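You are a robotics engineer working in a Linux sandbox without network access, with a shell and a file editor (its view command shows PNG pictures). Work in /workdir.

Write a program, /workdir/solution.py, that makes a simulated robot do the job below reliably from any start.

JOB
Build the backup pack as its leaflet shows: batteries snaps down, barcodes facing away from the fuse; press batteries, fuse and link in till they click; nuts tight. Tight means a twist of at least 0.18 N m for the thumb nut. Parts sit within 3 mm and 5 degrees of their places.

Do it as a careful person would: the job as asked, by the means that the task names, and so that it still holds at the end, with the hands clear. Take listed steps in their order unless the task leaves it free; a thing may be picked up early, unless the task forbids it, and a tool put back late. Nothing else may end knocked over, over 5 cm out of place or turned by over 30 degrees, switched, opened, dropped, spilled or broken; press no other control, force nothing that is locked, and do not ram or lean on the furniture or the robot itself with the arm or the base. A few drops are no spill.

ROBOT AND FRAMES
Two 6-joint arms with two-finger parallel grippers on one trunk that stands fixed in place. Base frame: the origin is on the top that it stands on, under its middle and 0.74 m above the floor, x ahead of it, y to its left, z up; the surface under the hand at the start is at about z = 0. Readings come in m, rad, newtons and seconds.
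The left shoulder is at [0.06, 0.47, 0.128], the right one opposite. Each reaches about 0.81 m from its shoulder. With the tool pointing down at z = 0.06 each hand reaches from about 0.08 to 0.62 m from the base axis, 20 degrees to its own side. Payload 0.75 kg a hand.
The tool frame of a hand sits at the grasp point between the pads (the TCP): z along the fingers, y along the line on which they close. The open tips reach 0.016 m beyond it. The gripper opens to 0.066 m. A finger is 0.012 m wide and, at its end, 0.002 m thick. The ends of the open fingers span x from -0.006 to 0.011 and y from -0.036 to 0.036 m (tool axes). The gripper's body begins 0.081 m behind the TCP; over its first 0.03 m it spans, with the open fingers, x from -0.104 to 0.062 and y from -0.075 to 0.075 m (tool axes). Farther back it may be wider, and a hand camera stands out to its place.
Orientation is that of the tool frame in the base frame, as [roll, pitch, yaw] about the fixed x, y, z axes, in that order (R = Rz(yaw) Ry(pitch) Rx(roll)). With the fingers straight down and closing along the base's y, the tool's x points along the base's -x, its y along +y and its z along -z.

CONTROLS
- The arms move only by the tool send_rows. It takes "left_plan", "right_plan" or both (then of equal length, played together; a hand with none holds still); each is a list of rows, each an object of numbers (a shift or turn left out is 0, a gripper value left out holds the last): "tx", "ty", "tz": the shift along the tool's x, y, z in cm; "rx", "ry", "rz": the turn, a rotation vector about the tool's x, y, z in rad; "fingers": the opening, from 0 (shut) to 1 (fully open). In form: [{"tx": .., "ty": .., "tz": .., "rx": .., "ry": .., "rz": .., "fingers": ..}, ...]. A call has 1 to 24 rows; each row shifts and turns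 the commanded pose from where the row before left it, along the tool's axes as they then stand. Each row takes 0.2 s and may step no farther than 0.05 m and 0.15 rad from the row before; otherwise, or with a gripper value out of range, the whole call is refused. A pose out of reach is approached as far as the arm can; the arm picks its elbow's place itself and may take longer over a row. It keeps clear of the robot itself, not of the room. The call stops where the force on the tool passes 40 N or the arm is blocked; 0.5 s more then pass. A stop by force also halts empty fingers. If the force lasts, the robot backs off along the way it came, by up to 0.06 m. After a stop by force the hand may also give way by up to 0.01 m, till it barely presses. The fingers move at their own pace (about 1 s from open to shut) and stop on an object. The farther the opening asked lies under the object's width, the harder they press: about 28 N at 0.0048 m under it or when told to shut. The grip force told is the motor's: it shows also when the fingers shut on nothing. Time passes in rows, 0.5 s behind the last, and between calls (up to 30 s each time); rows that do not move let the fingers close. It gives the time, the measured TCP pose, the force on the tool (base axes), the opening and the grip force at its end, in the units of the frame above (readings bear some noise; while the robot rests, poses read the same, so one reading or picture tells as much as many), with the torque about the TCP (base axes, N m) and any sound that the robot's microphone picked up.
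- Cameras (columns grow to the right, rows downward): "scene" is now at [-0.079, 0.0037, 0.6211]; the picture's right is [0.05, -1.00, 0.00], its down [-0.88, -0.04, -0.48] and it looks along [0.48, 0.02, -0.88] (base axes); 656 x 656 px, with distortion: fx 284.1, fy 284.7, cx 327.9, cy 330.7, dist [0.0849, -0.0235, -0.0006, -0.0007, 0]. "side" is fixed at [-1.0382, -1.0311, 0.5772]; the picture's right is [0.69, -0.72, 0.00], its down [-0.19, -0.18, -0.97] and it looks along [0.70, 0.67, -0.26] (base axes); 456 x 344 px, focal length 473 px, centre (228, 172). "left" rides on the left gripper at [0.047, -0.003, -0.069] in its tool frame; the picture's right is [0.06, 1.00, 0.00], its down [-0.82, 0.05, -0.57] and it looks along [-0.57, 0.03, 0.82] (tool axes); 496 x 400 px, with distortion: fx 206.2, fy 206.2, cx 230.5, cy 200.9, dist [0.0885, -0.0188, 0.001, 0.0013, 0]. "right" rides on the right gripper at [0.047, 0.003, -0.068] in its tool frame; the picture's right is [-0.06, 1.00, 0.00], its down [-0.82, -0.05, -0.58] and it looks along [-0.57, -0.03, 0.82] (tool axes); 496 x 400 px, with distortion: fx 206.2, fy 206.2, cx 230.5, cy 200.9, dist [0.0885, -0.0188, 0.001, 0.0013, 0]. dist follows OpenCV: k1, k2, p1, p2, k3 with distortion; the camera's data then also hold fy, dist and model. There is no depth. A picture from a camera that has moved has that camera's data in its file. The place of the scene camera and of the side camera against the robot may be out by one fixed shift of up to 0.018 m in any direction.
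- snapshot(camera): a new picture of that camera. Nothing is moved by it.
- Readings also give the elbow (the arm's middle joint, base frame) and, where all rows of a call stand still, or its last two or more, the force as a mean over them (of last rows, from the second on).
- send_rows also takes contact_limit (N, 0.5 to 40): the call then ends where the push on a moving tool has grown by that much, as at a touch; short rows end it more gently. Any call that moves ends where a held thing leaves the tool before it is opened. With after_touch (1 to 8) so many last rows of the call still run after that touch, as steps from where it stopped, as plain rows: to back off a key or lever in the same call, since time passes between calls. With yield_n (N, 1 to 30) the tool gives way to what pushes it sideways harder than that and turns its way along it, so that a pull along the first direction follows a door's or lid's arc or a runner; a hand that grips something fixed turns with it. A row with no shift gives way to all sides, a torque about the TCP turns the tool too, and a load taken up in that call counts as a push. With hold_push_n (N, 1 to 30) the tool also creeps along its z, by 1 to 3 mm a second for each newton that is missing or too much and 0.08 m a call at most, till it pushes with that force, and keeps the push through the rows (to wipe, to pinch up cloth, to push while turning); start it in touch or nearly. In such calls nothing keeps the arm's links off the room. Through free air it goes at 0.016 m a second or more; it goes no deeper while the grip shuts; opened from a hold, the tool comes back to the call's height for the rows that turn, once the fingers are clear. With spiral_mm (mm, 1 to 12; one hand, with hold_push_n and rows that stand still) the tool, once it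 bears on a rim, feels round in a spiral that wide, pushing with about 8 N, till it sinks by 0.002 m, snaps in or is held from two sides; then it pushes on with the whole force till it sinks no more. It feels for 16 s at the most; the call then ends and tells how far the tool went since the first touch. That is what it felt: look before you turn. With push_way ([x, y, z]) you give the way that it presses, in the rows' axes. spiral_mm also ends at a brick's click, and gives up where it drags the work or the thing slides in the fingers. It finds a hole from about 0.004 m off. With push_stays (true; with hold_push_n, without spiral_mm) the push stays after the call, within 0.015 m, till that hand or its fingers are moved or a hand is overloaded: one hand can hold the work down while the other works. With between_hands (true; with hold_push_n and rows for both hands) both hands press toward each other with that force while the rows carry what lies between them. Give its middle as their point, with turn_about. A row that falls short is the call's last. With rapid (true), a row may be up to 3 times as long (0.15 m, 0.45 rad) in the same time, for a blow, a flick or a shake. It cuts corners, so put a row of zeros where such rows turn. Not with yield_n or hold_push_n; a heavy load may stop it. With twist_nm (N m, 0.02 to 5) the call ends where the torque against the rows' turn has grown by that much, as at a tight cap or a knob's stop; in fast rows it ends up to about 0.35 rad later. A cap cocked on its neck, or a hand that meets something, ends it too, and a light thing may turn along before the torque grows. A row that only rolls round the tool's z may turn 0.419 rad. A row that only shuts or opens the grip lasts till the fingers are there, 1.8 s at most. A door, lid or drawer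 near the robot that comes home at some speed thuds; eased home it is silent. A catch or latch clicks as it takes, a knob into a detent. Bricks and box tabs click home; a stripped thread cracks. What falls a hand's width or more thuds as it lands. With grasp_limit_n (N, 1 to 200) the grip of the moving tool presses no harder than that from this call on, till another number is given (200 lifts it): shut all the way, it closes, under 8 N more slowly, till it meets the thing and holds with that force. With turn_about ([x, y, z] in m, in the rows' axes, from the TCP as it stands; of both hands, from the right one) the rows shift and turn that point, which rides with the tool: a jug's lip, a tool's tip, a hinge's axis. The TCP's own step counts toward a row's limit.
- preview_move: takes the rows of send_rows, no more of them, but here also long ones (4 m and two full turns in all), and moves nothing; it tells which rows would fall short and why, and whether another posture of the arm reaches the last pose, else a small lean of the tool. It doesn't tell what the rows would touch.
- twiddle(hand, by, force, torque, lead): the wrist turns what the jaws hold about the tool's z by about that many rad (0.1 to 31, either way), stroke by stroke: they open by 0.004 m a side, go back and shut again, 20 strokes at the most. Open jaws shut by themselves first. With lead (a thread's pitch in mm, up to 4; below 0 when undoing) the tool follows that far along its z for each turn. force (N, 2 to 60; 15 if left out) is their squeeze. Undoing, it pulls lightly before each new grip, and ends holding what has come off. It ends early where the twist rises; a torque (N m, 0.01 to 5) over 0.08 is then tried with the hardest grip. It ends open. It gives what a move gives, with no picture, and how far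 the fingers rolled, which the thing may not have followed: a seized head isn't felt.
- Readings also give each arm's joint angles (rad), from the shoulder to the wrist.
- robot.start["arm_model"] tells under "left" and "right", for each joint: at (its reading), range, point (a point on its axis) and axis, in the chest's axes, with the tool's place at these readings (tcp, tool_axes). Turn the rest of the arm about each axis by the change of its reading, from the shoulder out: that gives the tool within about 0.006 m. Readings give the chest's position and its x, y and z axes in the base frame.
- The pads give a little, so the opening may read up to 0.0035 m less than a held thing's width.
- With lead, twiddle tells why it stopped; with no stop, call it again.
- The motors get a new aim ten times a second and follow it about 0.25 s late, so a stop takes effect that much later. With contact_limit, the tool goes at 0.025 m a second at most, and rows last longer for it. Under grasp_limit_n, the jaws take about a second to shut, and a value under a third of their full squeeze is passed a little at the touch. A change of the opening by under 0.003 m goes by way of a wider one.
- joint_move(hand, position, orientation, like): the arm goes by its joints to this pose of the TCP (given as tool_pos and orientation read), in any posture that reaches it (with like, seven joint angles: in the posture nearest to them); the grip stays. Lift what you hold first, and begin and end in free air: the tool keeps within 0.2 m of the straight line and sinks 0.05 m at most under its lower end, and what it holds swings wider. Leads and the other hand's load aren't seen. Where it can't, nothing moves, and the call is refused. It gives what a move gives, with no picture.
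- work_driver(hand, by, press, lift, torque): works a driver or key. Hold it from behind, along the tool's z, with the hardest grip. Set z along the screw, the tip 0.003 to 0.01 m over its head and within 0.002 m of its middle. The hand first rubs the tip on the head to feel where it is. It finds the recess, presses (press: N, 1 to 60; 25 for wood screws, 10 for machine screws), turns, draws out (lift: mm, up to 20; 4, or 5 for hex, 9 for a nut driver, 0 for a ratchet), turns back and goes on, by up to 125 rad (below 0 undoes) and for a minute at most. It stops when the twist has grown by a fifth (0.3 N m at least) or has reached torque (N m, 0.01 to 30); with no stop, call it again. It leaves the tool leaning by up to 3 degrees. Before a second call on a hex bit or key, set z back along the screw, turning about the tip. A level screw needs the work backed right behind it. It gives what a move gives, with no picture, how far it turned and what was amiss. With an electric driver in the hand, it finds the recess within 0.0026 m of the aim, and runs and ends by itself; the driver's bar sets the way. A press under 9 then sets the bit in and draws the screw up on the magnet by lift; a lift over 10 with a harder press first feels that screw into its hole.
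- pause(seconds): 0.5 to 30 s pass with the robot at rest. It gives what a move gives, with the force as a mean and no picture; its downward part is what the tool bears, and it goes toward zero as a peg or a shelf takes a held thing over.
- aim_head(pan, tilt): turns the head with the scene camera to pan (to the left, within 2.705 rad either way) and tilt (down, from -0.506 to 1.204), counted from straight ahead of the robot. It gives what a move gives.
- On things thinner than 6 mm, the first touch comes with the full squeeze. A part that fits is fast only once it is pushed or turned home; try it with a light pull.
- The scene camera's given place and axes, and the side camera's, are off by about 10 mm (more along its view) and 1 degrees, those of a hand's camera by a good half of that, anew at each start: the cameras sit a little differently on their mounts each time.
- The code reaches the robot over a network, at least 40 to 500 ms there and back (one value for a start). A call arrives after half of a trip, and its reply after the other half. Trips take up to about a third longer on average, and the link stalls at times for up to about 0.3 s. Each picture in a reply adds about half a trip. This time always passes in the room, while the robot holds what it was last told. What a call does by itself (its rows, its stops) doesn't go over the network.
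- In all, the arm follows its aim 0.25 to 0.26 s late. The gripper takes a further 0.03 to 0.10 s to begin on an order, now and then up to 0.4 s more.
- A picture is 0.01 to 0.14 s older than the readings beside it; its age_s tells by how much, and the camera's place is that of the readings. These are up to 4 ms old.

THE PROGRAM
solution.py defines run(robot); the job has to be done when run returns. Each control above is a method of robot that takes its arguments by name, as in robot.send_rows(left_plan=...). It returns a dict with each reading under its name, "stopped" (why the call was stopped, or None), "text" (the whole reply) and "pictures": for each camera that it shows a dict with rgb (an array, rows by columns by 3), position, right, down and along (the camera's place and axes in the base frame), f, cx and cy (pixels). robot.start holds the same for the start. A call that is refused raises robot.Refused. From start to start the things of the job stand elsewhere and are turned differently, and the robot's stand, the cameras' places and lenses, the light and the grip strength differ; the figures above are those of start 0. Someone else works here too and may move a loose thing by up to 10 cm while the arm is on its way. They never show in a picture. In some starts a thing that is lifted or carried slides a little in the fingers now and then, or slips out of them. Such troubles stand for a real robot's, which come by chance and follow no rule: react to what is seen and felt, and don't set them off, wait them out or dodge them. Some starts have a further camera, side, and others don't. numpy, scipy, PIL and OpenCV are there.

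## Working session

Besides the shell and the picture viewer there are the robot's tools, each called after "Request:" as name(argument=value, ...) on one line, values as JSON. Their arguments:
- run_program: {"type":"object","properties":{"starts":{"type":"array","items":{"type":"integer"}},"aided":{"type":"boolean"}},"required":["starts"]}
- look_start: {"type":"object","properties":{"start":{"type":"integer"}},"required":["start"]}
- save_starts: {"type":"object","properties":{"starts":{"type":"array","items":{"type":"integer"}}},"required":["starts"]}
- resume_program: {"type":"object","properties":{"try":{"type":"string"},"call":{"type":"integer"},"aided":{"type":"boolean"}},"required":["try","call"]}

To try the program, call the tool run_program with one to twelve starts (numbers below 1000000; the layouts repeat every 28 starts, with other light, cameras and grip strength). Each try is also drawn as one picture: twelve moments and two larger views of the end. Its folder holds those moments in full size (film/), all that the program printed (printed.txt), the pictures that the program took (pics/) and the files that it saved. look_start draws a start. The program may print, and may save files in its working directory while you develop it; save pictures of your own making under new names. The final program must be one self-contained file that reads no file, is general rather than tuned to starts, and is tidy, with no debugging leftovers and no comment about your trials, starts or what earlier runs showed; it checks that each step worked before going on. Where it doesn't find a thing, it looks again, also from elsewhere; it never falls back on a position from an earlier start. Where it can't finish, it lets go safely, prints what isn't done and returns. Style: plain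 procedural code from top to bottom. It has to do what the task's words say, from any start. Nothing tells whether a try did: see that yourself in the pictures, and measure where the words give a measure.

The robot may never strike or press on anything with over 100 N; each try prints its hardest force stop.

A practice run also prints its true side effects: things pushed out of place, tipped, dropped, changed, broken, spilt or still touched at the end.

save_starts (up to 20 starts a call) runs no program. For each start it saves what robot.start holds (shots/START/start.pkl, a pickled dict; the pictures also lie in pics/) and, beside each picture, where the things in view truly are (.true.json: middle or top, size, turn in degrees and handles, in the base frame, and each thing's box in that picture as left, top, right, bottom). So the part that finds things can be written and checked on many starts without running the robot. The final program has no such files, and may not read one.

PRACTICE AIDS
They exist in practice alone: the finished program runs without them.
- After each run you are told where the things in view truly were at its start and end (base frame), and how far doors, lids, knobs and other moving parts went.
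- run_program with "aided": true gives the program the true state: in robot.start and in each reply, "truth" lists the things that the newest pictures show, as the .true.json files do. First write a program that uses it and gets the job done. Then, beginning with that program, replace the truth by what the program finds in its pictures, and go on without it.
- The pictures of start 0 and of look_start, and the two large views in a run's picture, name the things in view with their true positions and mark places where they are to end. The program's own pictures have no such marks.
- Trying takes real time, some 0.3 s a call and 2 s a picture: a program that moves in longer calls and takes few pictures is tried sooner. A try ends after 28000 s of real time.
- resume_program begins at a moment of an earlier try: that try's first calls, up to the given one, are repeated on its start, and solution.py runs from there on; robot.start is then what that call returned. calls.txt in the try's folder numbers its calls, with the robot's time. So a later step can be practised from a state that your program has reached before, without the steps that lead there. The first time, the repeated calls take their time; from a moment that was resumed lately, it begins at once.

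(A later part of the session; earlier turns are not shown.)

```bash
cd /workdir; ls; ls -la src src_v1 dev; wc -l src/*.py src_v1/*.py; cat dev/mk.sh
```

```text
__pycache__
dev
dev_v1
pics
runs
shots
solution.py
src
src_v1
start0
tmp
dev:
total 176
drwxr-xr-x  2 agent agent 4096 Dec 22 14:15 .
drwxr-xr-x 12 agent agent 4096 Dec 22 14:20 ..
-rw-r--r--  1 agent agent 1194 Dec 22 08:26 b1.py
-rw-r--r--  1 agent agent  816 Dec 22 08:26 b2.py
-rw-r--r--  1 agent agent 2013 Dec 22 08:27 b3.py
-rw-r--r--  1 agent agent 1132 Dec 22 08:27 b4.py
-rw-r--r--  1 agent agent 5886 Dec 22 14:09 b5.py
-rw-r--r--  1 agent agent  913 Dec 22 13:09 c1.py
-rw-r--r--  1 agent agent 1373 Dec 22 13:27 e1.py
-rw-r--r--  1 agent agent 1974 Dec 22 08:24 f1.py
-rw-r--r--  1 agent agent 3246 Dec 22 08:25 f2.py
-rw-r--r--  1 agent agent  941 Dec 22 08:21 k1.py
-rw-r--r--  1 agent agent  244 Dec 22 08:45 k2.py
-rw-r--r--  1 agent agent 1981 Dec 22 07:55 kin0.py
-rwxr-xr-x  1 agent agent  206 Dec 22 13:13 mk.sh
-rw-r--r--  1 agent agent  747 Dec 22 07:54 mont.py
-rw-r--r--  1 agent agent 1284 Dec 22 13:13 ov.py
-rw-r--r--  1 agent agent  357 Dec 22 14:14 p1.py
-rw-r--r--  1 agent agent 1748 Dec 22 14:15 p2.py
-rw-r--r--  1 agent agent 1023 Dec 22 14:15 p3.py
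-rw-r--r--  1 agent agent 1565 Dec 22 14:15 p4.py
-rw-r--r--  1 agent agent 2443 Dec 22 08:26 prep.py
-rw-r--r--  1 agent agent  498 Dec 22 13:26 rd.py
-rw-r--r--  1 agent agent 2967 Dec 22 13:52 rec.py
-rw-r--r--  1 agent agent  907 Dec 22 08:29 s1.py
-rw-r--r--  1 agent agent  921 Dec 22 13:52 s2.py
-rw-r--r--  1 agent agent 1650 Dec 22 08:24 tools.py
-rw-r--r--  1 agent agent  950 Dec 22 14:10 u1.py
-rw-r--r--  1 agent agent 2746 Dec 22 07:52 x1.py
-rw-r--r--  1 agent agent 1706 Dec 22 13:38 x10.py
-rw-r--r--  1 agent agent  373 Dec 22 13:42 x11.py
-rw-r--r--  1 agent agent 1888 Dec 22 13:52 x12.py
-rw-r--r--  1 agent agent 1593 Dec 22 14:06 x13.py
-rw-r--r--  1 agent agent 1480 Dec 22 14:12 x14.py
-rw-r--r--  1 agent agent 3703 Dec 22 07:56 x2.py
-rw-r--r--  1 agent agent 3259 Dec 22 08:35 x3.py
-rw-r--r--  1 agent agent 1058 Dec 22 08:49 x4.py
-rw-r--r--  1 agent agent 1449 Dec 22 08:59 x5.py
-rw-r--r--  1 agent agent  216 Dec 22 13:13 x6.py
-rw-r--r--  1 agent agent 1068 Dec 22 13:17 x7.py
-rw-r--r--  1 agent agent  240 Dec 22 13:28 x8.py
-rw-r--r--  1 agent agent 1014 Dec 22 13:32 x9.py
-rw-r--r--  1 agent agent  592 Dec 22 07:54 zoom.py

src:
total 80
drwxr-xr-x  2 agent agent  4096 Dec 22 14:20 .
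drwxr-xr-x 12 agent agent  4096 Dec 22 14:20 ..
-rw-r--r--  1 agent agent  1815 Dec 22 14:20 a_head.py
-rw-r--r--  1 agent agent  3837 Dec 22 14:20 b_solid.py
-rw-r--r--  1 agent agent  2667 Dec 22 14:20 c_models.py
-rw-r--r--  1 agent agent 11736 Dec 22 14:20 d_vision.py
-rw-r--r--  1 agent agent  7140 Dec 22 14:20 e2_loose.py
-rw-r--r--  1 agent agent  2909 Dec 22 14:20 e_fingers.py
-rw-r--r--  1 agent agent  8954 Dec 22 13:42 f_arm.py
-rw-r--r--  1 agent agent  5951 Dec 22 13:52 g_look.py
-rw-r--r--  1 agent agent  7070 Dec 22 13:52 h_handle.py
-rw-r--r--  1 agent agent  6531 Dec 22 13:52 i_job.py

src_v1:
total 72
drwxr-xr-x  2 agent agent  4096 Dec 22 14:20 .
drwxr-xr-x 12 agent agent  4096 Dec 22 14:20 ..
-rw-r--r--  1 agent agent  1560 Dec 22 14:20 a_head.py
-rw-r--r--  1 agent agent  2397 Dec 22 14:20 b_solid.py
-rw-r--r--  1 agent agent  2055 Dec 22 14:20 c_models.py
-rw-r--r--  1 agent agent 11393 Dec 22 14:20 d_vision.py
-rw-r--r--  1 agent agent  2848 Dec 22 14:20 e_fingers.py
-rw-r--r--  1 agent agent  8954 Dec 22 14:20 f_arm.py
-rw-r--r--  1 agent agent  5951 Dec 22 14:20 g_look.py
-rw-r--r--  1 agent agent  7070 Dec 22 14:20 h_handle.py
-rw-r--r--  1 agent agent  6531 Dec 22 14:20 i_job.py
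    70 src/a_head.py
    82 src/b_solid.py
    50 src/c_models.py
   214 src/d_vision.py
   139 src/e2_loose.py
    58 src/e_fingers.py
   229 src/f_arm.py
   140 src/g_look.py
   149 src/h_handle.py
   163 src/i_job.py
    59 src_v1/a_head.py
    55 src_v1/b_solid.py
    45 src_v1/c_models.py
   210 src_v1/d_vision.py
    57 src_v1/e_fingers.py
   229 src_v1/f_arm.py
   140 src_v1/g_look.py
   149 src_v1/h_handle.py
   163 src_v1/i_job.py
  2401 total
#!/bin/bash
# mk.sh X.py [state.pkl]
cd /workdir; cat src/[a-z]_*.py dev/$1 dev/rec.py > solution.py
if [ -n "$2" ]; then echo "BLOB='$(base64 -w0 $2)'" >> solution.py; fi
python3 -m py_compile solution.py
```

```bash
cd /workdir; cat src/a_head.py src/b_solid.py src/c_models.py
```

```text
"""Builds the backup pack: batteries, clamp plate, thumb nuts, fuse and link, in the leaflet's order.

The arms' readings are some millimetres and degrees off, so every grasp and every insertion is
steered by the hand camera: the outlines of simple solid models are fitted to its pictures.
Poses are 4x4 matrices in metres. A thing's frame has x to the right, y away from the robot
and z up, with its origin under its middle.
"""
import cv2
import numpy as np
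from scipy.spatial.transform import Rotation

MM = 0.001
DEG = np.pi / 180


# ---------------------------------------------------------------- poses

def pose(shift=(0, 0, 0), turn=(0, 0, 0)):
    T = np.eye(4)
    T[:3, :3] = cv2.Rodrigues(np.array(turn, float))[0]
    T[:3, 3] = shift
    return T


def at(x=0.0, y=0.0, z=0.0, yaw=0.0):
    """A pose from millimetres and degrees."""
    return pose((x * MM, y * MM, z * MM), (0, 0, yaw * DEG))


def inv(T):
    return np.linalg.inv(T)


def about(axis, angle):
    return pose(turn=np.eye(3)[axis] * angle)


def carry(T, points):
    """Points moved by a pose, or by each of a stack of poses."""
    return np.asarray(points) @ np.swapaxes(T[..., :3, :3], -1, -2) + T[..., None, :3, 3]


def raised(T, height):
    T = T.copy()
    T[..., 2, 3] += height
    return T


def turn_of(T):
    return Rotation.from_matrix(T[:3, :3]).as_rotvec()


def gap(A, B):
    """Shift and turn that lead from A to B, in A's axes."""
    D = inv(A) @ B
    return np.r_[D[:3, 3], turn_of(D)]


def yaw_of(T):
    return np.arctan2(T[1, 0], T[0, 0])


def unit(v):
    return v / np.maximum(np.linalg.norm(v, axis=-1, keepdims=True), 1e-12)


def spread(x, y, z, rx, ry, rz):
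    """Standard deviations from millimetres and degrees."""
    return np.array([x * MM, y * MM, z * MM, rx * DEG, ry * DEG, rz * DEG])


# ---------------------------------------------------------------- solid models

def prism(corners, z0, z1, colour, edge):
    """An upright convex prism (mm) whose edges are rounded by `edge`."""
    corners = np.array(corners, float) * MM
    count = len(corners)
    side = unit(np.roll(corners, -1, 0) - corners)
    out = np.c_[side[:, 1], -side[:, 0]]
    before = np.roll(out, 1, 0)
    core = corners - edge * MM * (out + before) / (1 + np.sum(out * before, 1, keepdims=True))
    points = np.r_[np.c_[core, np.full(count, (z0 + edge) * MM)],
                   np.c_[core, np.full(count, (z1 - edge) * MM)]]
    normals = np.r_[np.c_[out, np.zeros(count)], [[0, 0, -1], [0, 0, 1]]]
    offsets = np.r_[np.sum(out * corners, 1), -z0 * MM, z1 * MM]
    i = np.arange(count)
    j = (i + 1) % count
    edges = np.r_[np.c_[i, j, i, np.full(count, count)],
                  np.c_[i + count, j + count, i, np.full(count, count + 1)],
                  np.c_[j, j + count, i, j]]
    middle = points.mean(0)
    return dict(points=points, normals=normals, offsets=offsets, edges=edges, colour=colour, edge=edge * MM,
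                middle=middle, radius=np.linalg.norm(points - middle, axis=1).max() + 2 * edge * MM)


def box(x, y, width, depth, z0, z1, colour, edge=0.0):
    corners = [(x + a * width / 2, y + b * depth / 2) for a, b in ((-1, -1), (1, -1), (1, 1), (-1, 1))]
    return prism(corners, z0, z1, colour, edge)


def drum(x, y, across, z0, z1, colour, edge=0.0, sides=24):
    angles = np.arange(sides) * 2 * np.pi / sides
    return prism(np.c_[x + across / 2 * np.cos(angles), y + across / 2 * np.sin(angles)], z0, z1, colour, edge)


def placed(T, solids):
    moved = []
    for solid in solids:
        normals = solid['normals'] @ T[:3, :3].T
        moved.append(dict(solid, points=carry(T, solid['points']), middle=carry(T, [solid['middle']])[0],
                          normals=normals, offsets=solid['offsets'] + normals @ T[:3, 3]))
    return moved


def bounds(solids):
    """The lowest and the highest corner of the box round some solids."""
    return (np.min([s['points'].min(0) - s['edge'] for s in solids], 0),
            np.max([s['points'].max(0) + s['edge'] for s in solids], 0))


def ray_depths(solids, eye, rays):
    """How far each ray goes till it enters each solid (inf where it misses)."""
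    depths = np.full((len(rays), len(solids)), np.inf)
    if not solids:
        return depths
    ways = np.array([solid['middle'] for solid in solids]) - eye
    near = np.sum(ways ** 2, 1) - (rays @ ways.T) ** 2 < np.array([solid['radius'] for solid in solids]) ** 2
    for k in np.flatnonzero(near.any(0)):
        solid, which = solids[k], np.flatnonzero(near[:, k])
        slope = rays[which] @ solid['normals'].T
        slope[np.abs(slope) < 1e-9] = 1e-9
        reach = (solid['offsets'] - solid['normals'] @ eye) / slope
        enter = np.where(slope < 0, reach, -np.inf).max(1)
        leave = np.where(slope > 0, reach, np.inf).min(1)
        depths[which, k] = np.where((enter < leave) & (enter > 0), enter, np.inf)
    return depths


def clearance(points, solids, enough):
    """How far each point is from the nearest solid (below 0: inside it), up to `enough`."""
    flat = points.reshape(-1, 3)
    x, y, z = flat.T.copy()
    least, most = flat.min(0) - enough, flat.max(0) + enough
    found = np.full(len(flat), float(enough))
    for solid in solids:
        low, high = bounds([solid])
        if np.all(low < most) and np.all(high > least):
            low, high = low - enough, high + enough
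            which = np.flatnonzero((z < high[2]) & (x > low[0]) & (x < high[0]) & (y > low[1]) & (y < high[1]))
            found[which] = np.minimum(found[which], (flat[which] @ solid['normals'].T - solid['offsets']).max(1))
    return found.reshape(points.shape[:-1])


# ---------------------------------------------------------------- the things (mm)

BOARD_TOP = 8.0
DECK = 22.0
PLATE_SEAT = 70.0
NUT_SEAT = 75.0
STUD_TOP = 85.0
SOCKETS = [(x, y) for y in (41.1, -0.9) for x in (0, -44, 44)]
HOLDERS = [(x, y) for y in (35, -20) for x in (0, -60, 60)]
STUDS = [(82, 20), (-82, 20)]
FUSE_SOCKET = (-40, -49)
LINK_SOCKET = (40, -49)

# The first solid of each part is the one that it is found by. A battery's barcode faces along y.
PARTS = {
    'battery': [box(0, 0, 26, 17, 3, 48.5, 'teal', 1.9), box(-12, -7.8, 4, 3, 2.5, 47, 'stripe'),
                box(0, 8.4, 20, 0.4, 28, 39, 'label'), box(0, 0, 24, 15, 2.8, 3.2, 'snaps'),
                box(0, 0, 20, 7, 0, 3, 'snaps')],
    'plate': [box(0, 0, 59.5, 13.5, 5, 23, 'dark', 1.6), box(0, 0, 192, 54, 0, 5, 'light', 0.5)],
    'nut': [drum(0, 0, 26.9, 4.8, 14.9, 'yellow', 0.3), drum(0, 0, 13, 0, 4.8, 'yellow'),
            drum(0, 0, 6.4, 14.9, 15, 'bore', sides=12), drum(0, 0, 6.4, -0.1, 0, 'bore', sides=12)],
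    'fuse': [box(0, 0, 32, 14, 11, 34, 'yellow', 2), box(0, 0, 26, 10, 0, 11, 'yellow')],
    'link': [drum(0, 0, 22, 11.5, 37, 'red', 2.2), drum(0, 0, 14, 0, 11.5, 'yellow', 1)],
}
ROUND = ('nut', 'link')
MIDDLES = {kind: pose(np.mean(bounds(solids), 0)) for kind, solids in PARTS.items()}

STANDS = {
    'base': ([box(0, 0, 210, 140, 0, DECK, 'light', 2.2),
              box(*FUSE_SOCKET, 34.7, 18.2, DECK, DECK + 9.9, 'dark'),
              drum(*LINK_SOCKET, 23.1, DECK, DECK + 12, 'dark')]
             + [box(x, y, 35.1, 25.7, DECK, DECK + 11.8, 'dark') for x, y in SOCKETS]
             + [drum(x, y, 12, DECK, PLATE_SEAT, 'steel', sides=6) for x, y in STUDS]
             + [drum(x, y, 6, PLATE_SEAT, STUD_TOP, 'steel', sides=6) for x, y in STUDS]),
    'battery board': ([box(0, 0, 200, 140, 0, BOARD_TOP, 'board')]
                      + [box(x, y, 36.3, 27, BOARD_TOP, 20, 'dark') for x, y in HOLDERS]),
    'parts board': ([box(0, 0, 200, 140, 0, BOARD_TOP, 'board'),
                     box(-70, -32, 35.8, 19.8, BOARD_TOP, 16, 'dark'),
                     drum(-18, -32, 23.9, BOARD_TOP, 19, 'dark')]
                    + [box(x, 33, 7.5, 60, BOARD_TOP, 16, 'dark') for x in (50, -50)]),
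}
LEAFLET = placed(about(0, -27 * DEG), [box(0, 1, 420, 2, 0, 297, 'light'), box(0, 22, 400, 40, 20, 280, 'print')])

# Where the parts are kept on their boards.
STOCK = {
    'battery board': [('battery', at(x, y, BOARD_TOP)) for x, y in HOLDERS],
    'parts board': [('plate', at(0, 33, 16)), ('nut', at(30, -32, BOARD_TOP)), ('nut', at(77, -32, BOARD_TOP)),
                    ('fuse', at(-70, -32, BOARD_TOP)), ('link', at(-18, -32, BOARD_TOP))],
}
```

```bash
cd /workdir; cat src/d_vision.py src/e_fingers.py
```

```text
# ---------------------------------------------------------------- fitting outlines to pictures

# For each colour, the mix of red, green and blue in which it stands out from its surroundings.
CHANNELS = {'dark': (-0.33, -0.34, -0.33), 'light': (0.33, 0.34, 0.33), 'teal': (-1.6, 0.8, 0.8),
            'yellow': (0.7, 0.4, -1.1), 'bore': (-0.7, -0.4, 1.1), 'red': (1.3, -0.9, -0.4)}
# The step in that mix that counts as a full edge.
CONTRAST = {'dark': 0.26, 'light': 0.18, 'teal': 0.16, 'yellow': 0.22, 'bore': 0.18, 'red': 0.22}
BRIGHT_COLOURS = ('teal', 'yellow', 'red')


def view_of(picture, width=None):
    """A picture made ready for fitting: grey is made neutral and of brightness one."""
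    rgb = picture['rgb'].astype(np.float32)
    pixels = rgb[::4, ::4].reshape(-1, 3)
    light = pixels.mean(1)
    grey = (np.ptp(pixels, axis=1) < 0.25 * light) & (light > 0.6 * np.percentile(light, 80))
    rgb = rgb / np.maximum(np.median(pixels[grey] if grey.sum() > 50 else pixels, axis=0), 1)
    smooth = cv2.GaussianBlur(rgb, (0, 0), 0.7)
    camera = np.eye(4)
    camera[:3] = np.c_[picture['right'], picture['down'], picture['along'], picture['position']]
    camera[:3, :3] = Rotation.from_matrix(camera[:3, :3]).as_matrix()
    return dict(rgb=rgb, camera=camera, width=width, held=[], hidden=np.zeros(rgb.shape[:2], np.uint8),
                focal=np.array([picture['f'], picture.get('fy', picture['f'])]),
                centre=np.array([picture['cx'], picture['cy']]) - 0.5,
                dist=np.array(picture.get('dist', np.zeros(5)), float),
                channels={name: smooth @ np.float32(mix) for name, mix in CHANNELS.items()})


def project(view, points):
    """Pixels of points given in the camera's axes."""
    depth = np.maximum(points[..., 2], 0.003)
    x, y = points[..., 0] / depth, points[..., 1] / depth
    k1, k2, p1, p2, k3 = view['dist']
    r2 = np.minimum(x * x + y * y, 3.0)
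    scale = 1 + r2 * (k1 + r2 * (k2 + r2 * k3))
    u = x * scale + 2 * p1 * x * y + p2 * (r2 + 2 * x * x)
    v = y * scale + 2 * p2 * x * y + p1 * (r2 + 2 * y * y)
    return np.stack([u, v], -1) * view['focal'] + view['centre']


def pixels_of(view, T, points):
    """Pixels of points given in the frame T."""
    return project(view, carry(inv(view['camera']) @ T, points))


def rays_of(view, pixels):
    """The directions in which pixels look."""
    pixels = np.array(pixels, float).reshape(-1, 2)
    rays = np.c_[(pixels - view['centre']) / view['focal'], np.ones(len(pixels))]
    for _ in range(12):
        rays[:, :2] += 0.8 * (pixels - project(view, rays)) / view['focal']
    return unit(rays) @ view['camera'][:3, :3].T


def sample(image, pixels):
    pixels = pixels.astype(np.float32)
    flat = pixels.reshape(len(pixels), -1, 2)
    values = cv2.remap(image, flat[..., 0], flat[..., 1], cv2.INTER_LINEAR, borderMode=cv2.BORDER_REPLICATE)
    return values.reshape(pixels.shape[:-1] + image.shape[2:])


def in_sight(view, pixels, margin=3):
    rows, columns = view['hidden'].shape
    u, v = np.round(pixels).astype(int).T
    inside = (u >= margin) & (u < columns - margin) & (v >= margin) & (v < rows - margin)
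    return inside & (view['hidden'][v.clip(0, rows - 1), u.clip(0, columns - 1)] == 0)


def outline(view, T, solids, others=(), spacing=3.0):
    """Points on the visible outline of the solids, whose frame lies at T. `others` only hide or back them."""
    seen = inv(view['camera']) @ T
    eye = inv(seen)[:3, 3]
    pixel = 1 / view['focal'][0]
    pieces = []
    for k, solid in enumerate(solids):
        if solid['colour'] not in CHANNELS:
            continue
        front = solid['normals'] @ eye > solid['offsets'] - solid['edge']
        edges = solid['edges'][front[solid['edges'][:, 2]] != front[solid['edges'][:, 3]]]
        a, b = solid['points'][edges[:, 0]], solid['points'][edges[:, 1]]
        length = np.linalg.norm(b - a, axis=1) / np.linalg.norm((a + b) / 2 - eye, axis=1)
        counts = np.maximum(1, np.round(length / pixel / spacing)).astype(int)
        which = np.repeat(np.arange(len(edges)), counts)
        share = (np.arange(len(which)) - np.repeat(np.cumsum(counts) - counts, counts) + 0.5) / counts[which]
        points = a[which] + share[:, None] * (b - a)[which]
        along = unit(b - a)[which]
        out = unit(np.cross(along, points - eye))
        out *= np.sign(np.sum(out * (points - solid['middle']), 1))[:, None]
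        pieces.append((points + solid['edge'] * out, along, out, np.full(len(which), k)))
    points, along, out, owner = (np.concatenate(p) for p in zip(*pieces))
    keep = in_sight(view, pixels_of(view, T, points)) & (carry(seen, points)[:, 2] > 0.02)
    points, along, out, owner = (v[keep] for v in (points, along, out, owner))
    others = list(others) + view['held']
    colours = np.array([solid['colour'] for solid in solids + others])
    far = np.linalg.norm(points - eye, axis=1)
    rays = np.concatenate([unit(points + aside * pixel * far[:, None] * out - eye) for aside in (-0.3, -2.5, 3.0)])
    depths = np.c_[ray_depths(solids, eye, rays), ray_depths(others, view['camera'][:3, 3], rays @ T[:3, :3].T)]
    depths[np.arange(len(rays)), np.tile(owner, 3)] = np.inf
    on, inside, outside = np.split(depths, 3)
    behind = np.where(np.isfinite(outside.min(1)), colours[outside.argmin(1)], 'table')
    own = colours[owner]
    keep = ((on.min(1) > far - 0.7 * MM) & (inside.min(1) > far - 4 * MM)
            & (outside.min(1) > far - 4 * MM - 6 * pixel * far) & (behind != own)
            & ~(np.isin(own, ('dark', 'light')) & np.isin(behind, BRIGHT_COLOURS + ('held',))))
    return dict(points=points[keep], along=along[keep], out=out[keep], colour=own[keep])


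def in_picture(view, T, marks):
    """Pixels of outline points, and the outward normals there."""
    pixels = pixels_of(view, T, marks['points'])
    along = unit(pixels_of(view, T, marks['points'] + 1e-4 * marks['along']) - pixels)
    out = pixels_of(view, T, marks['points'] + 1e-4 * marks['out']) - pixels
    return pixels, unit(out - along * np.sum(out * along, 1, keepdims=True))


def find_edges(view, pixels, normals, colours, reach):
    """Along each normal: the way to the nearest strong edge of the right kind, and its strength."""
    steps = np.arange(-reach - 1.5, reach + 1.51, 0.5)
    along = normals[:, ::-1] * [1, -1]
    grid = (pixels[:, None, None] + steps[None, :, None, None] * normals[:, None, None]
            + np.array([-1.2, 0, 1.2])[None, None, :, None] * along[:, None, None])
    profile = np.zeros(grid.shape[:2])
    for colour in set(colours):
        profile[colours == colour] = sample(view['channels'][colour], grid[colours == colour]).mean(2)
    fall = profile[:, :-4] - profile[:, 4:]
    steps = steps[3:-3]
    left, middle, right = fall[:, :-2], fall[:, 1:-1], fall[:, 2:]
    peaks = np.where((middle >= left) & (middle > right), middle, 0)
    best = np.argmax(peaks * np.exp(-0.5 * (steps / max(reach, 2.5)) ** 2), 1)
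    i = np.arange(len(pixels)), best
    fine = 0.5 * (left[i] - right[i]) / np.minimum(left[i] - 2 * middle[i] + right[i], -1e-6)
    return steps[best] + 0.5 * np.clip(fine, -1, 1), peaks[i]


def edge_equations(view, T, marks, reach):
    """Linear equations for the small move of a frame that lays its outline on the picture's edges."""
    pixels, normals = in_picture(view, T, marks)
    miss, strength = find_edges(view, pixels, normals, marks['colour'], reach)
    slope = np.stack([np.sum((pixels_of(view, T, marks['points'] + 1e-5 * axis) - pixels) * normals, 1) / 1e-5
                      for axis in np.eye(3)], 1)
    trust = np.clip(strength / [CONTRAST[colour] for colour in marks['colour']] - 0.1, 0, 1)
    return np.c_[slope, np.cross(marks['points'], slope)], miss, trust


def solve_step(J, miss, trust, reach, pull, sigma):
    """A robust least-squares step, drawn toward `pull` with the standard deviations `sigma`."""
    step = np.zeros(J.shape[1])
    prior = np.diag(1 / np.asarray(sigma) ** 2)
    for soft in (0.6, 0.35, 0.25):
        weight = trust / (1 + ((miss - J @ step) / (soft * reach)) ** 2) ** 2 / (0.5 * reach + 0.5) ** 2
        normal = J.T @ (J * weight[:, None]) + prior
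        step = np.linalg.solve(normal, J.T @ (weight * miss) + prior @ pull)
    return step


def fit(views, T, solids, sigma, others=(), reaches=(8, 5, 3, 2, 2), expected=None):
    """Refines T, the pose of the solids, from one or more views.

    Blur makes a whole outline look a little larger or smaller; that is fitted along with the pose.
    Returns the pose, the share of the outline that lies on an edge, and the number of such points.
    """
    expected = T if expected is None else expected
    for reach in reaches:
        outlines = [(view, outline(view, T, solids, others)) for view in views]
        equations = [edge_equations(view, T, marks, reach) for view, marks in outlines if len(marks['points']) >= 8]
        if not equations:
            return T, 0.0, 0
        J, miss, trust = (np.concatenate(e) for e in zip(*equations))
        J = np.c_[J, np.ones(len(J))]
        step = solve_step(J, miss, trust, reach, np.r_[gap(T, expected), 0], np.r_[sigma, 0.3])
        T = T @ pose(step[:3], step[3:6])
    good = trust / (1 + ((miss - J @ step) / 1.1) ** 4)
    return T, good.mean(), int(good.sum())


def fit_near(view, T, solids, sigma, others=()):
    """Like fit, but from several starts round T, so that it does not settle on the wrong edges."""
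    starts = [np.zeros(3)] + [side * axis * 2 * sigma[:3] for axis in np.eye(3) for side in (1, -1)]
    fits = [fit([view], T @ pose(start), solids, sigma, others, expected=T) for start in starts]
    return max(fits, key=lambda f: f[1] - 0.002 * np.sum((gap(T, f[0]) / sigma) ** 2))


def search(view, T, solids, sigma, others=(), radius=0.025, yaws=(-6, 0, 6), tries=4):
    """Like fit, from a rough guess: the outline is first slid and turned in its own plane."""
    stride = 2.5 * np.linalg.norm((T - view['camera'])[:3, 3]) / view['focal'][0]
    steps = np.arange(-radius, radius + stride / 2, stride)
    shifts = np.stack(np.meshgrid(steps, steps, [0.0]), -1)[:, :, 0] @ T[:3, :3].T
    seen_shifts = (shifts @ view['camera'][:3, :3]).astype(np.float32)
    slopes = {}
    candidates = []
    for yaw in yaws:
        turned = T @ at(yaw=yaw)
        marks = outline(view, turned, solids, others, spacing=5)
        if len(marks['points']) < 8:
            continue
        normals = in_picture(view, turned, marks)[1]
        points = carry(inv(view['camera']) @ turned, marks['points']).astype(np.float32)
        score = np.zeros(shifts.shape[:2], np.float32)
        for colour in set(marks['colour']):
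            if colour not in slopes:
                soft = cv2.GaussianBlur(view['channels'][colour], (0, 0), 1.5)
                slope = np.dstack(np.gradient(soft)[::-1]) * (view['hidden'] == 0)[..., None]
                slopes[colour] = slope / (np.linalg.norm(slope, axis=2, keepdims=True) + 0.2 * CONTRAST[colour])
                slopes[colour][[0, -1]] = slopes[colour][:, [0, -1]] = 0
            own = marks['colour'] == colour
            found = sample(slopes[colour], project(view, points[own, None, None] + seen_shifts))
            score -= np.einsum('nijk,nk->ij', found, normals[own]) / len(points)
        for row, column in np.argwhere(score == cv2.dilate(score, np.ones((5, 5)))):
            candidates.append((score[row, column], pose(shifts[row, column]) @ turned))
    candidates.sort(key=lambda c: -c[0])
    fits = [fit([view], start, solids, sigma, others, reaches=(8, 6, 4, 3, 2, 2)) for _, start in candidates[:tries]]
    return max(fits, key=lambda f: f[1] ** 2 * np.sqrt(f[2]), default=(T, 0.0, 0))


# ---------------------------------------------------------------- the fingers in the hand's pictures

# Outline edges of a finger in the tool's axes (mm, y counted from its pad), and the side that is free.
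FINGER_EDGES = [((-2.6, 0.1, 13.6), (-23.1, 5.8, -43.2), (-1, 0, 0), 40),
                ((8.4, 2.7, 14.2), (15.9, 18.6, -22.6), (1, 0, 1), 40),
                ((0.2, -0.1, 16.0), (6.1, -0.05, 16.0), (0, 0, 1), 10)]
FINGER_SHADES = [[(-1.7, 0, 16), (8, 0, 16), (8, 1.9, 16), (17.4, 21.8, -30), (10, 25, -52), (-26, 6.6, -51)],
                 [(14.8, 2, -17), (14.8, 100, -17), (-26, 75, -51), (-26, 6.6, -51)]]


def finger_points(points, width, side):
    return (np.array(points, float) * MM + [0, width / 2, 0]) * [1, side, 1]


def finger_marks(width):
    parts = []
    for side in (1, -1):
        for a, b, out, count in FINGER_EDGES:
            a, b = finger_points([a, b], width, side)
            parts.append((np.linspace(a, b, count), np.tile(unit(b - a), (count, 1)), np.tile(out, (count, 1))))
    points, along, out = (np.concatenate(p) for p in zip(*parts))
    return dict(points=points, along=along, out=out.astype(float), colour=np.full(len(points), 'dark'))


def fit_mount(views, given):
    """The camera's true pose in the tool's axes, from the fingers' outlines, and the share that fits."""
    views = [dict(view, camera=np.eye(4)) for view in views]
    best = (given, 0.0)
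    for guess in [(0, 0, 0), (6, 0, 0), (-6, 0, 0), (0, 6, 0), (0, -6, 0)]:
        for depth in (0, 10, -10):
            T = inv(given @ at(guess[0], guess[1], depth))
            for reach in (25, 18, 12, 8, 5, 3, 2, 2):
                equations = []
                for view in views:
                    marks = finger_marks(view['width'])
                    J, miss, trust = edge_equations(view, T, marks, reach)
                    equations.append((J, miss, trust * in_sight(view, in_picture(view, T, marks)[0])))
                J, miss, trust = (np.concatenate(e) for e in zip(*equations))
                step = solve_step(J, miss, trust, reach, gap(T, inv(given)), spread(6, 4, 6, 0.4, 0.4, 0.4))
                T = T @ pose(step[:3], step[3:])
            share = np.mean((np.abs(miss) < 1) & (trust > 0.05))
            if share > best[1]:
                best = (inv(T), share)
            if share > 0.9:
                return best
    return best


def hide_fingers(view, mount):
    for side in (1, -1):
        for shade in FINGER_SHADES:
            corners = finger_points(shade, view['width'], side)
            rim = np.concatenate([np.linspace(a, b, 12) for a, b in zip(corners, np.roll(corners, -1, 0))])
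            pixels = project(view, carry(inv(mount), rim))
            cv2.fillPoly(view['hidden'], [np.round(pixels.clip(-3000, 3000)).astype(np.int32)], 1)
    view['hidden'] = cv2.dilate(view['hidden'], cv2.getStructuringElement(cv2.MORPH_ELLIPSE, (7, 7)))
```

```bash
cd /workdir; cat src/e2_loose.py src/f_arm.py
```

```text
# ---------------------------------------------------------------- parts that may lie any way round

ORIENTATIONS = Rotation.random(3000, random_state=0).as_matrix()
COMPASS = np.array([(np.cos(angle), np.sin(angle)) for angle in np.arange(16) * np.pi / 8])
# How strong each colour is on a part, against the brightness there.
FULL_TINGE = {'teal': 0.25, 'yellow': 0.4, 'red': 0.4}


def tinge(view, colour):
    """How much each pixel is of a colour, from 0 to 1."""
    light = view['channels']['light']
    if colour == 'dark':
        return np.clip((0.85 - light) / 0.4, 0, 1)
    return np.clip(view['channels'][colour] / (light + 0.15) / FULL_TINGE[colour] - 0.1, 0, 1)


def first_hits(view, rays, solids):
    """For each ray the number of the first solid that it meets (-1 for none), and the way to it."""
    depths = np.c_[ray_depths(solids, view['camera'][:3, 3], rays), np.full(len(rays), 9.0)]
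    first = depths.argmin(1)
    return np.where(first < len(solids), first, -1), depths.min(1)


def patches(view, kind, others):
    """Patches of a part's colour and size that no known thing accounts for: their rims' rays, and their places."""
    solid = PARTS[kind][0]
    eye = view['camera'][:3, 3]
    mask = ((tinge(view, solid['colour']) > 0.45) & (view['hidden'] == 0)).astype(np.uint8)
    if len(rows) == 0:
        return []
    rays = rays_of(view, np.c_[columns, rows])
    first, far = first_hits(view, rays, others)
    colours = np.array([other['colour'] for other in others] + ['table'])[first]
    known = (colours == solid['colour']) | ((colours == 'print') & (eye[2] + far * rays[:, 2] > 0.035))
    explained = np.zeros_like(mask)
    explained[rows[known], columns[known]] = 1
    small = np.ones((3, 3))
    mask = cv2.morphologyEx(mask, cv2.MORPH_CLOSE, small) & ~cv2.dilate(explained, small)
    mask = cv2.morphologyEx(mask, cv2.MORPH_OPEN, small)
    count, labels = cv2.connectedComponents(cv2.dilate(mask, small, iterations=2 if view['width'] else 1))
    found = []
    for label in range(1, count):
        rim = rays_of(view, cv2.convexHull(cv2.findNonZero(mask * (labels == label))))
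        middle = unit(rim.max(0) + rim.min(0))
        if middle[2] < -0.3:
            far = (0.025 - eye[2]) / middle[2]
            if 0.3 < far * np.linalg.norm(rim - middle, axis=1).max() / solid['radius'] < 1.9:
                found.append((rim, eye + far * middle))
    return found


def likely_poses(kind, rims, eyes, spot, count=10):
    """Poses of a part, unlike each other, whose hulls best fill the rims seen from some eyes."""
    solids = [solid for solid in PARTS[kind][:2] if solid['colour'] == PARTS[kind][0]['colour']]
    points = np.concatenate([solid['points'][::3 if kind in ROUND else 1] for solid in solids])
    middle = solids[0]['middle']
    turned = (points - middle) @ ORIENTATIONS.transpose(0, 2, 1)
    places = np.tile(spot, (len(ORIENTATIONS), 1))
    for _ in range(4):
        slopes, misses = [], []
        for rim, eye in zip(rims, eyes):
            axis = unit(rim.mean(0))
            across = unit(np.cross(axis, (0.6, 0.8, 0)))
            sides = COMPASS @ [across, np.cross(axis, across)]
            far = (places.mean(0) - eye) @ axis
            ways = turned + places[:, None] - eye
            hull = (ways @ sides.T / (ways @ axis)[..., None]).max(1) + solids[0]['edge'] / far
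            misses.append(far * ((rim @ sides.T / (rim @ axis)[:, None]).max(0) - hull))
            slopes.append(sides)
        slopes, misses = np.concatenate(slopes), np.concatenate(misses, 1)
        steps = misses @ slopes @ np.linalg.inv(slopes.T @ slopes + 0.05 * np.eye(3))
        places += steps
    misses -= steps @ slopes.T
    badness = np.sum(np.where(misses > 0, 1, 0.4) * misses ** 2, 1)
    shapes, poses = [], []
    for k in np.argsort(badness)[:400]:
        shape = np.cov(turned[k].T) / np.sum(np.var(points, 0))
        if len(poses) < count and all(np.linalg.norm(shape - other) > 0.12 for other in shapes):
            T = pose(places[k] - ORIENTATIONS[k] @ middle)
            T[:3, :3] = ORIENTATIONS[k]
            shapes.append(shape)
            poses.append(T)
    return poses


def colour_match(views, T, kind, others):
    """How well a part at T accounts for the colours in the pictures there, from 0 to 1."""
    solids = placed(T, PARTS[kind])
    both, either = 0.0, 1e-6
    for view in views:
        corners = pixels_of(view, np.eye(4), np.concatenate([solid['points'] for solid in solids]))
        (u0, v0), (u1, v1) = np.clip([corners.min(0) - 6, corners.max(0) + 7], 0, view['hidden'].shape[::-1]).astype(int)
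        pixels = np.mgrid[u0:u1, v0:v1].reshape(2, -1).T
        pixels = pixels[in_sight(view, pixels)]
        every = solids + others + view['held']
        first = first_hits(view, rays_of(view, pixels), every)[0]
        colours = np.array([solid['colour'] for solid in every] + ['table'])[first]
        own = (first >= 0) & (first < len(solids))
        for colour in {solid['colour'] for solid in solids} & set(BRIGHT_COLOURS):
            counts = (own & (colours != 'bore')) | ~np.isin(colours, (colour, 'bore', 'held'))
            seen, expected = tinge(view, colour)[pixels[counts, 1], pixels[counts, 0]], (colours == colour)[counts]
            both += np.sum(seen * expected)
            either += np.sum(np.maximum(seen, expected))
    return both / either


def flips(kind, T):
    """The poses in which a part fills the same room as at T."""
    middle = pose(PARTS[kind][0]['middle'])
    turns = [np.eye(4), about(0, np.pi)] + ([about(1, np.pi), about(2, np.pi)] if kind == 'battery' else [])
    return [T @ middle @ turn @ inv(middle) for turn in turns]


def locate(views, kind, others, spot):
    """The pose of a loose part near a spot, from several views, or None."""
    rims, eyes = [], []
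    for view in views:
        near = [(np.linalg.norm(place - spot), rim) for rim, place in patches(view, kind, others)]
        distance, rim = min(near, key=lambda p: p[0], default=(1, None))
        if distance < 0.05:
            rims.append(rim)
            eyes.append(view['camera'][:3, 3])
    if not rims:
        return None
    solids = placed(inv(MIDDLES[kind]), PARTS[kind])
    rated = [(0, 0, T) for T in likely_poses(kind, rims, eyes, spot)]
    for keep in (10, 3):
        starts, rated = [T for *_, pose_ in rated[:keep] for T in flips(kind, pose_)[:2 if keep > 3 else 4]], []
        for start in starts:
            T, share, _ = fit(views, start @ MIDDLES[kind], solids, spread(6, 6, 6, 15, 15, 15), others, (8, 6, 4, 3, 2, 2))
            T = T @ inv(MIDDLES[kind])
            rated.append((share, colour_match(views, T, kind, others) if kind != 'plate' else share, T))
        rated.sort(key=lambda r: -r[0] - 1.5 * r[1])
    share, match, T = rated[0]
    log('locate', kind, len(rims), [(round(float(a), 2), round(float(b), 2), int(np.arccos(c[2, 2]) / DEG)) for a, b, c in rated[:8]], view=views[0], T=T, solids=PARTS[kind], others=others)
    return T if share > 0.4 and match > 0.45 and 0 < (T @ MIDDLES[kind])[2, 3] < 0.11 else None

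# ---------------------------------------------------------------- the arms

UPPER_ARM = np.array([0.05955, 0.3])
FOREARM = 0.3
WRIST_TO_TOOL = 0.1997
EASY_REACH = 0.59
FULL_OPENING = 0.066
SIDE = {'right': 1, 'left': -1}
# How far each joint gives under a torque (rad per N m).
GIVE = np.array([0, 1 / 300, 1 / 800, 0, 0, 0])


class Trouble(Exception):
    """A step that could not be done."""


def about(axis, angle):
    return pose(turn=np.eye(3)[axis] * angle)


def shoulder(hand):
    return np.array([0.06, -0.47 * SIDE[hand], 0.128])


def forward(hand, q):
    side = SIDE[hand]
    return (pose(shoulder(hand)) @ about(2, side * q[0]) @ about(1, q[1])
            @ pose((UPPER_ARM[0], 0, UPPER_ARM[1])) @ about(1, q[2] - np.pi / 2) @ pose((FOREARM, 0, 0))
            @ about(0, side * q[3]) @ about(1, q[4]) @ pose((WRIST_TO_TOOL, 0, 0))
            @ about(0, side * q[5]) @ about(1, np.pi / 2))


def wrist_of(hand, T):
    """The way from the shoulder to the wrist."""
    return T[:3, 3] - WRIST_TO_TOOL * T[:3, 2] - shoulder(hand)


def inverse(hand, T):
    """Joint angles for a tool pose; an arm that can't reach it comes out stretched."""
    side = SIDE[hand]
    wrist = wrist_of(hand, T)
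    upper, far = np.linalg.norm(UPPER_ARM), np.linalg.norm(wrist)
    kink = np.arctan2(*UPPER_ARM)
    bend = np.arccos(np.clip((far ** 2 - upper ** 2 - FOREARM ** 2) / (2 * upper * FOREARM), -1, 1))
    lean = np.arctan2(np.hypot(*wrist[:2]), wrist[2]) - np.arctan2(FOREARM * np.sin(bend), upper + FOREARM * np.cos(bend))
    swing = np.arctan2(wrist[1], wrist[0])
    M = inv(about(2, swing) @ about(1, lean + bend - np.pi / 2)) @ T @ about(1, -np.pi / 2)
    return np.array([side * swing, lean - kink, bend + kink, side * np.arctan2(M[1, 0], -M[2, 0]),
                     np.arccos(np.clip(M[0, 0], -1, 1)), side * np.arctan2(M[0, 1], M[0, 2])])


def new_arm(robot, hand):
    arm = dict(robot=robot, hand=hand, learned=np.zeros((6, 2)), doubt=np.tile(np.eye(2) * 0.002 ** 2, (6, 1, 1)),
               shift=np.zeros(3), skew=np.eye(3), errors={}, held=None, heard='')
    take_reading(arm, robot.start)
    lose_aim(arm)
    return arm


def take_reading(arm, reply):
    hand = arm['hand']
    arm['read'] = pose(reply[hand + '_tool_pos'])
    arm['read'][:3, :3] = Rotation.from_euler('xyz', reply[hand + '_orientation']).as_matrix()
    arm['joints'] = inverse(hand, arm['read'])
    arm['width'] = reply[hand + '_grip_width']
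    arm['force'] = np.array(reply[hand + '_contact_force'])
    arm['heard'] += str(reply.get('heard') or '')
    arm['reply'] = reply


def tool(arm):
    """Where the tool truly is: the reading, put right by what its camera last saw."""
    T = pose(arm['read'][:3, 3] + arm['shift'])
    T[:3, :3] = arm['skew'] @ arm['read'][:3, :3]
    return T


def as_read(arm, T):
    read = pose(T[:3, 3] - arm['shift'])
    read[:3, :3] = arm['skew'].T @ T[:3, :3]
    return read


def bands(arm, q):
    """Each joint's sag under the arm's weight, and half the width of its dead band (rad)."""
    droop = 0.052 * np.hypot(*wrist_of(arm['hand'], forward(arm['hand'], q))[:2]) - 0.0045
    sag = np.array([0, droop, 0.0085, 0, 0.0005, 0])
    slack = np.array([0.005, 0.0035 + 0.38 * abs(droop), 0.0075, 0.0015, 0.001, 0.0045])
    return sag + arm['learned'][:, 0], np.maximum(slack + arm['learned'][:, 1], 0)


def lose_aim(arm):
    """After a call that set the arm's aim by itself, takes it to be where the arm rests."""
    arm['aim'] = forward(arm['hand'], arm['joints'] - bands(arm, arm['joints'])[0])
    arm['aim known'] = False


def regain_aim(arm):
    """In free air, gives the arm an aim that is known exactly."""
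    lose_aim(arm)
    hand, aim = arm['hand'], arm['aim']
    take_reading(arm, arm['robot'].joint_move(
        hand=hand, position=aim[:3, 3].tolist(), like=list(arm['reply'][hand + '_joint angles']),
        orientation=Rotation.from_matrix(aim[:3, :3]).as_euler('xyz').tolist()))
    arm['aim known'] = True


def send(arm, rows, **options):
    """Plays rows. Returns whether all of them ran."""
    for first in range(0, len(rows), 24):
        reply = arm['robot'].send_rows(**{arm['hand'] + '_plan': rows[first:first + 24]}, **options)
        take_reading(arm, reply)
        if reply['stopped'] or 'short by' in reply['text'] or 'out of reach' in reply['text']:
            lose_aim(arm)
            return False
    return True


def rows_through(arm, aims):
    """Rows that lead the arm's aim through these poses."""
    rows = []
    for aim in aims:
        while True:
            step = gap(arm['aim'], aim)
            size = max(np.linalg.norm(step[:3]) / 0.048, np.linalg.norm(step[3:]) / 0.145, 1.0)
            step /= size
            rows.append(dict(zip(('tx', 'ty', 'tz', 'rx', 'ry', 'rz'), (step * [100, 100, 100, 1, 1, 1]).tolist())))
            arm['aim'] = arm['aim'] @ pose(step[:3], step[3:])
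            if size == 1.0:
                break
    return rows


def joint_path(arm, goals, stride):
    """Joint angles along straight lines through true tool poses, about `stride` apart."""
    hand = arm['hand']
    path = []
    start, start_q = arm['read'], arm['joints']
    for goal in goals:
        goal = as_read(arm, goal)
        goal_q = inverse(hand, goal)
        roll = SIDE[hand] * np.array([start_q[5], goal_q[5]])
        A, B = start @ about(2, -roll[0]), goal @ about(2, -roll[1])
        way = gap(A, B)
        turn = np.linalg.norm(way[3:] + [0, 0, roll[1] - roll[0]])
        count = int(max(np.linalg.norm(way[:3]) / stride, turn / 0.125)) + 1
        for t in np.arange(1, count + 1) / count:
            path.append(inverse(hand, A @ pose(t * way[:3], t * way[3:]) @ about(2, roll[0] + t * (roll[1] - roll[0]))))
        start, start_q = goal, goal_q
    return path


def learn_bands(arm, before, way):
    """Refines each joint's sag and dead band from where it came to rest (a small Kalman filter)."""
    sag, slack = bands(arm, arm['joints'])
    surprise = arm['joints'] - inverse(arm['hand'], arm['aim']) - sag + way * slack
    moved = arm['joints'] - before
    for j in range(6):
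        arm['doubt'][j] += np.eye(2) * (0.0003 ** 2 + (0.003 * np.linalg.norm(moved[:3])) ** 2)
        if moved[j] * way[j] > 0.002:
            H = np.array([1, -way[j]])
            gain = arm['doubt'][j] @ H / (H @ arm['doubt'][j] @ H + 0.0022 ** 2)
            arm['learned'][j] += gain * np.clip(surprise[j], -0.006, 0.006)
            arm['doubt'][j] -= np.outer(gain, H @ arm['doubt'][j])


def move(arm, *goals, stride=0.03, width=None, push=None):
    """Moves the tool through true poses, leading each joint by its dead band.

    With push (N) the tool is expected to meet something, and ends bearing down with that force.
    """
    hand = arm['hand']
    before = last = arm['joints']
    way = np.zeros(6)
    aims = []
    for q in joint_path(arm, goals, stride):
        turning = np.abs(q - last) > 0.0008
        way = np.where(turning, np.sign(q - last), way)
        last = np.where(turning, q, last)
        sag, slack = bands(arm, q)
        aims.append(q - sag + way * slack)
    if push:
        lever = np.array([forward(hand, q)[2, 3] - forward(hand, q + nudge)[2, 3] for nudge in np.eye(6) * 1e-4]) / 1e-4
        count = int(push / 4) + 1
        aims += [aims[-1] + GIVE * lever * push * (k + 1) / count for k in range(count)]
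    rows = rows_through(arm, [forward(hand, q) for q in aims + aims[-1:]])
    if width is not None:
        rows[0]['fingers'] = min(width / FULL_OPENING, 1.0)
    done = send(arm, rows)
    if done and push is None and arm['aim known']:
        learn_bands(arm, before, way)
    return done


def grip(arm, width):
    send(arm, [dict(fingers=min(width / FULL_OPENING, 1.0))])


def roll_to(arm, angle, step, **options):
    """Rolls the tool round its own axis, to an angle of the wrist. Returns whether it got there."""
    turn = angle - SIDE[arm['hand']] * inverse(arm['hand'], arm['aim'])[5]
    count = int(abs(turn) / step) + 1
    arm['aim'] = arm['aim'] @ about(2, turn)
    return send(arm, [dict(rz=turn / count)] * count, **options)


def rest_at(arm, T):
    """Aims the tool so that it bears on nothing when it is on the axis of T."""
    hand = arm['hand']
    q = inverse(hand, as_read(arm, T))
    q -= bands(arm, q)[0]
    q[5] = inverse(hand, arm['aim'])[5]
    send(arm, rows_through(arm, [forward(hand, q)]))


def raised(T, height):
    return pose((0, 0, height)) @ T


def settle(arm, goal, within, stride=0.012):
    """Brings the tool to a pose, to within that much sideways."""
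    for _ in range(4):
        if not move(arm, goal, stride=stride):
            raise Trouble(f"the {arm['hand']} hand can't get to its place")
        miss = gap(goal, tool(arm))
        log('settle', miss / spread(1, 1, 1, 1, 1, 1))
        if np.linalg.norm((tool(arm) - goal)[:2, 3]) < within and abs(miss[5]) < 0.45 * DEG * within / MM:
            return
```

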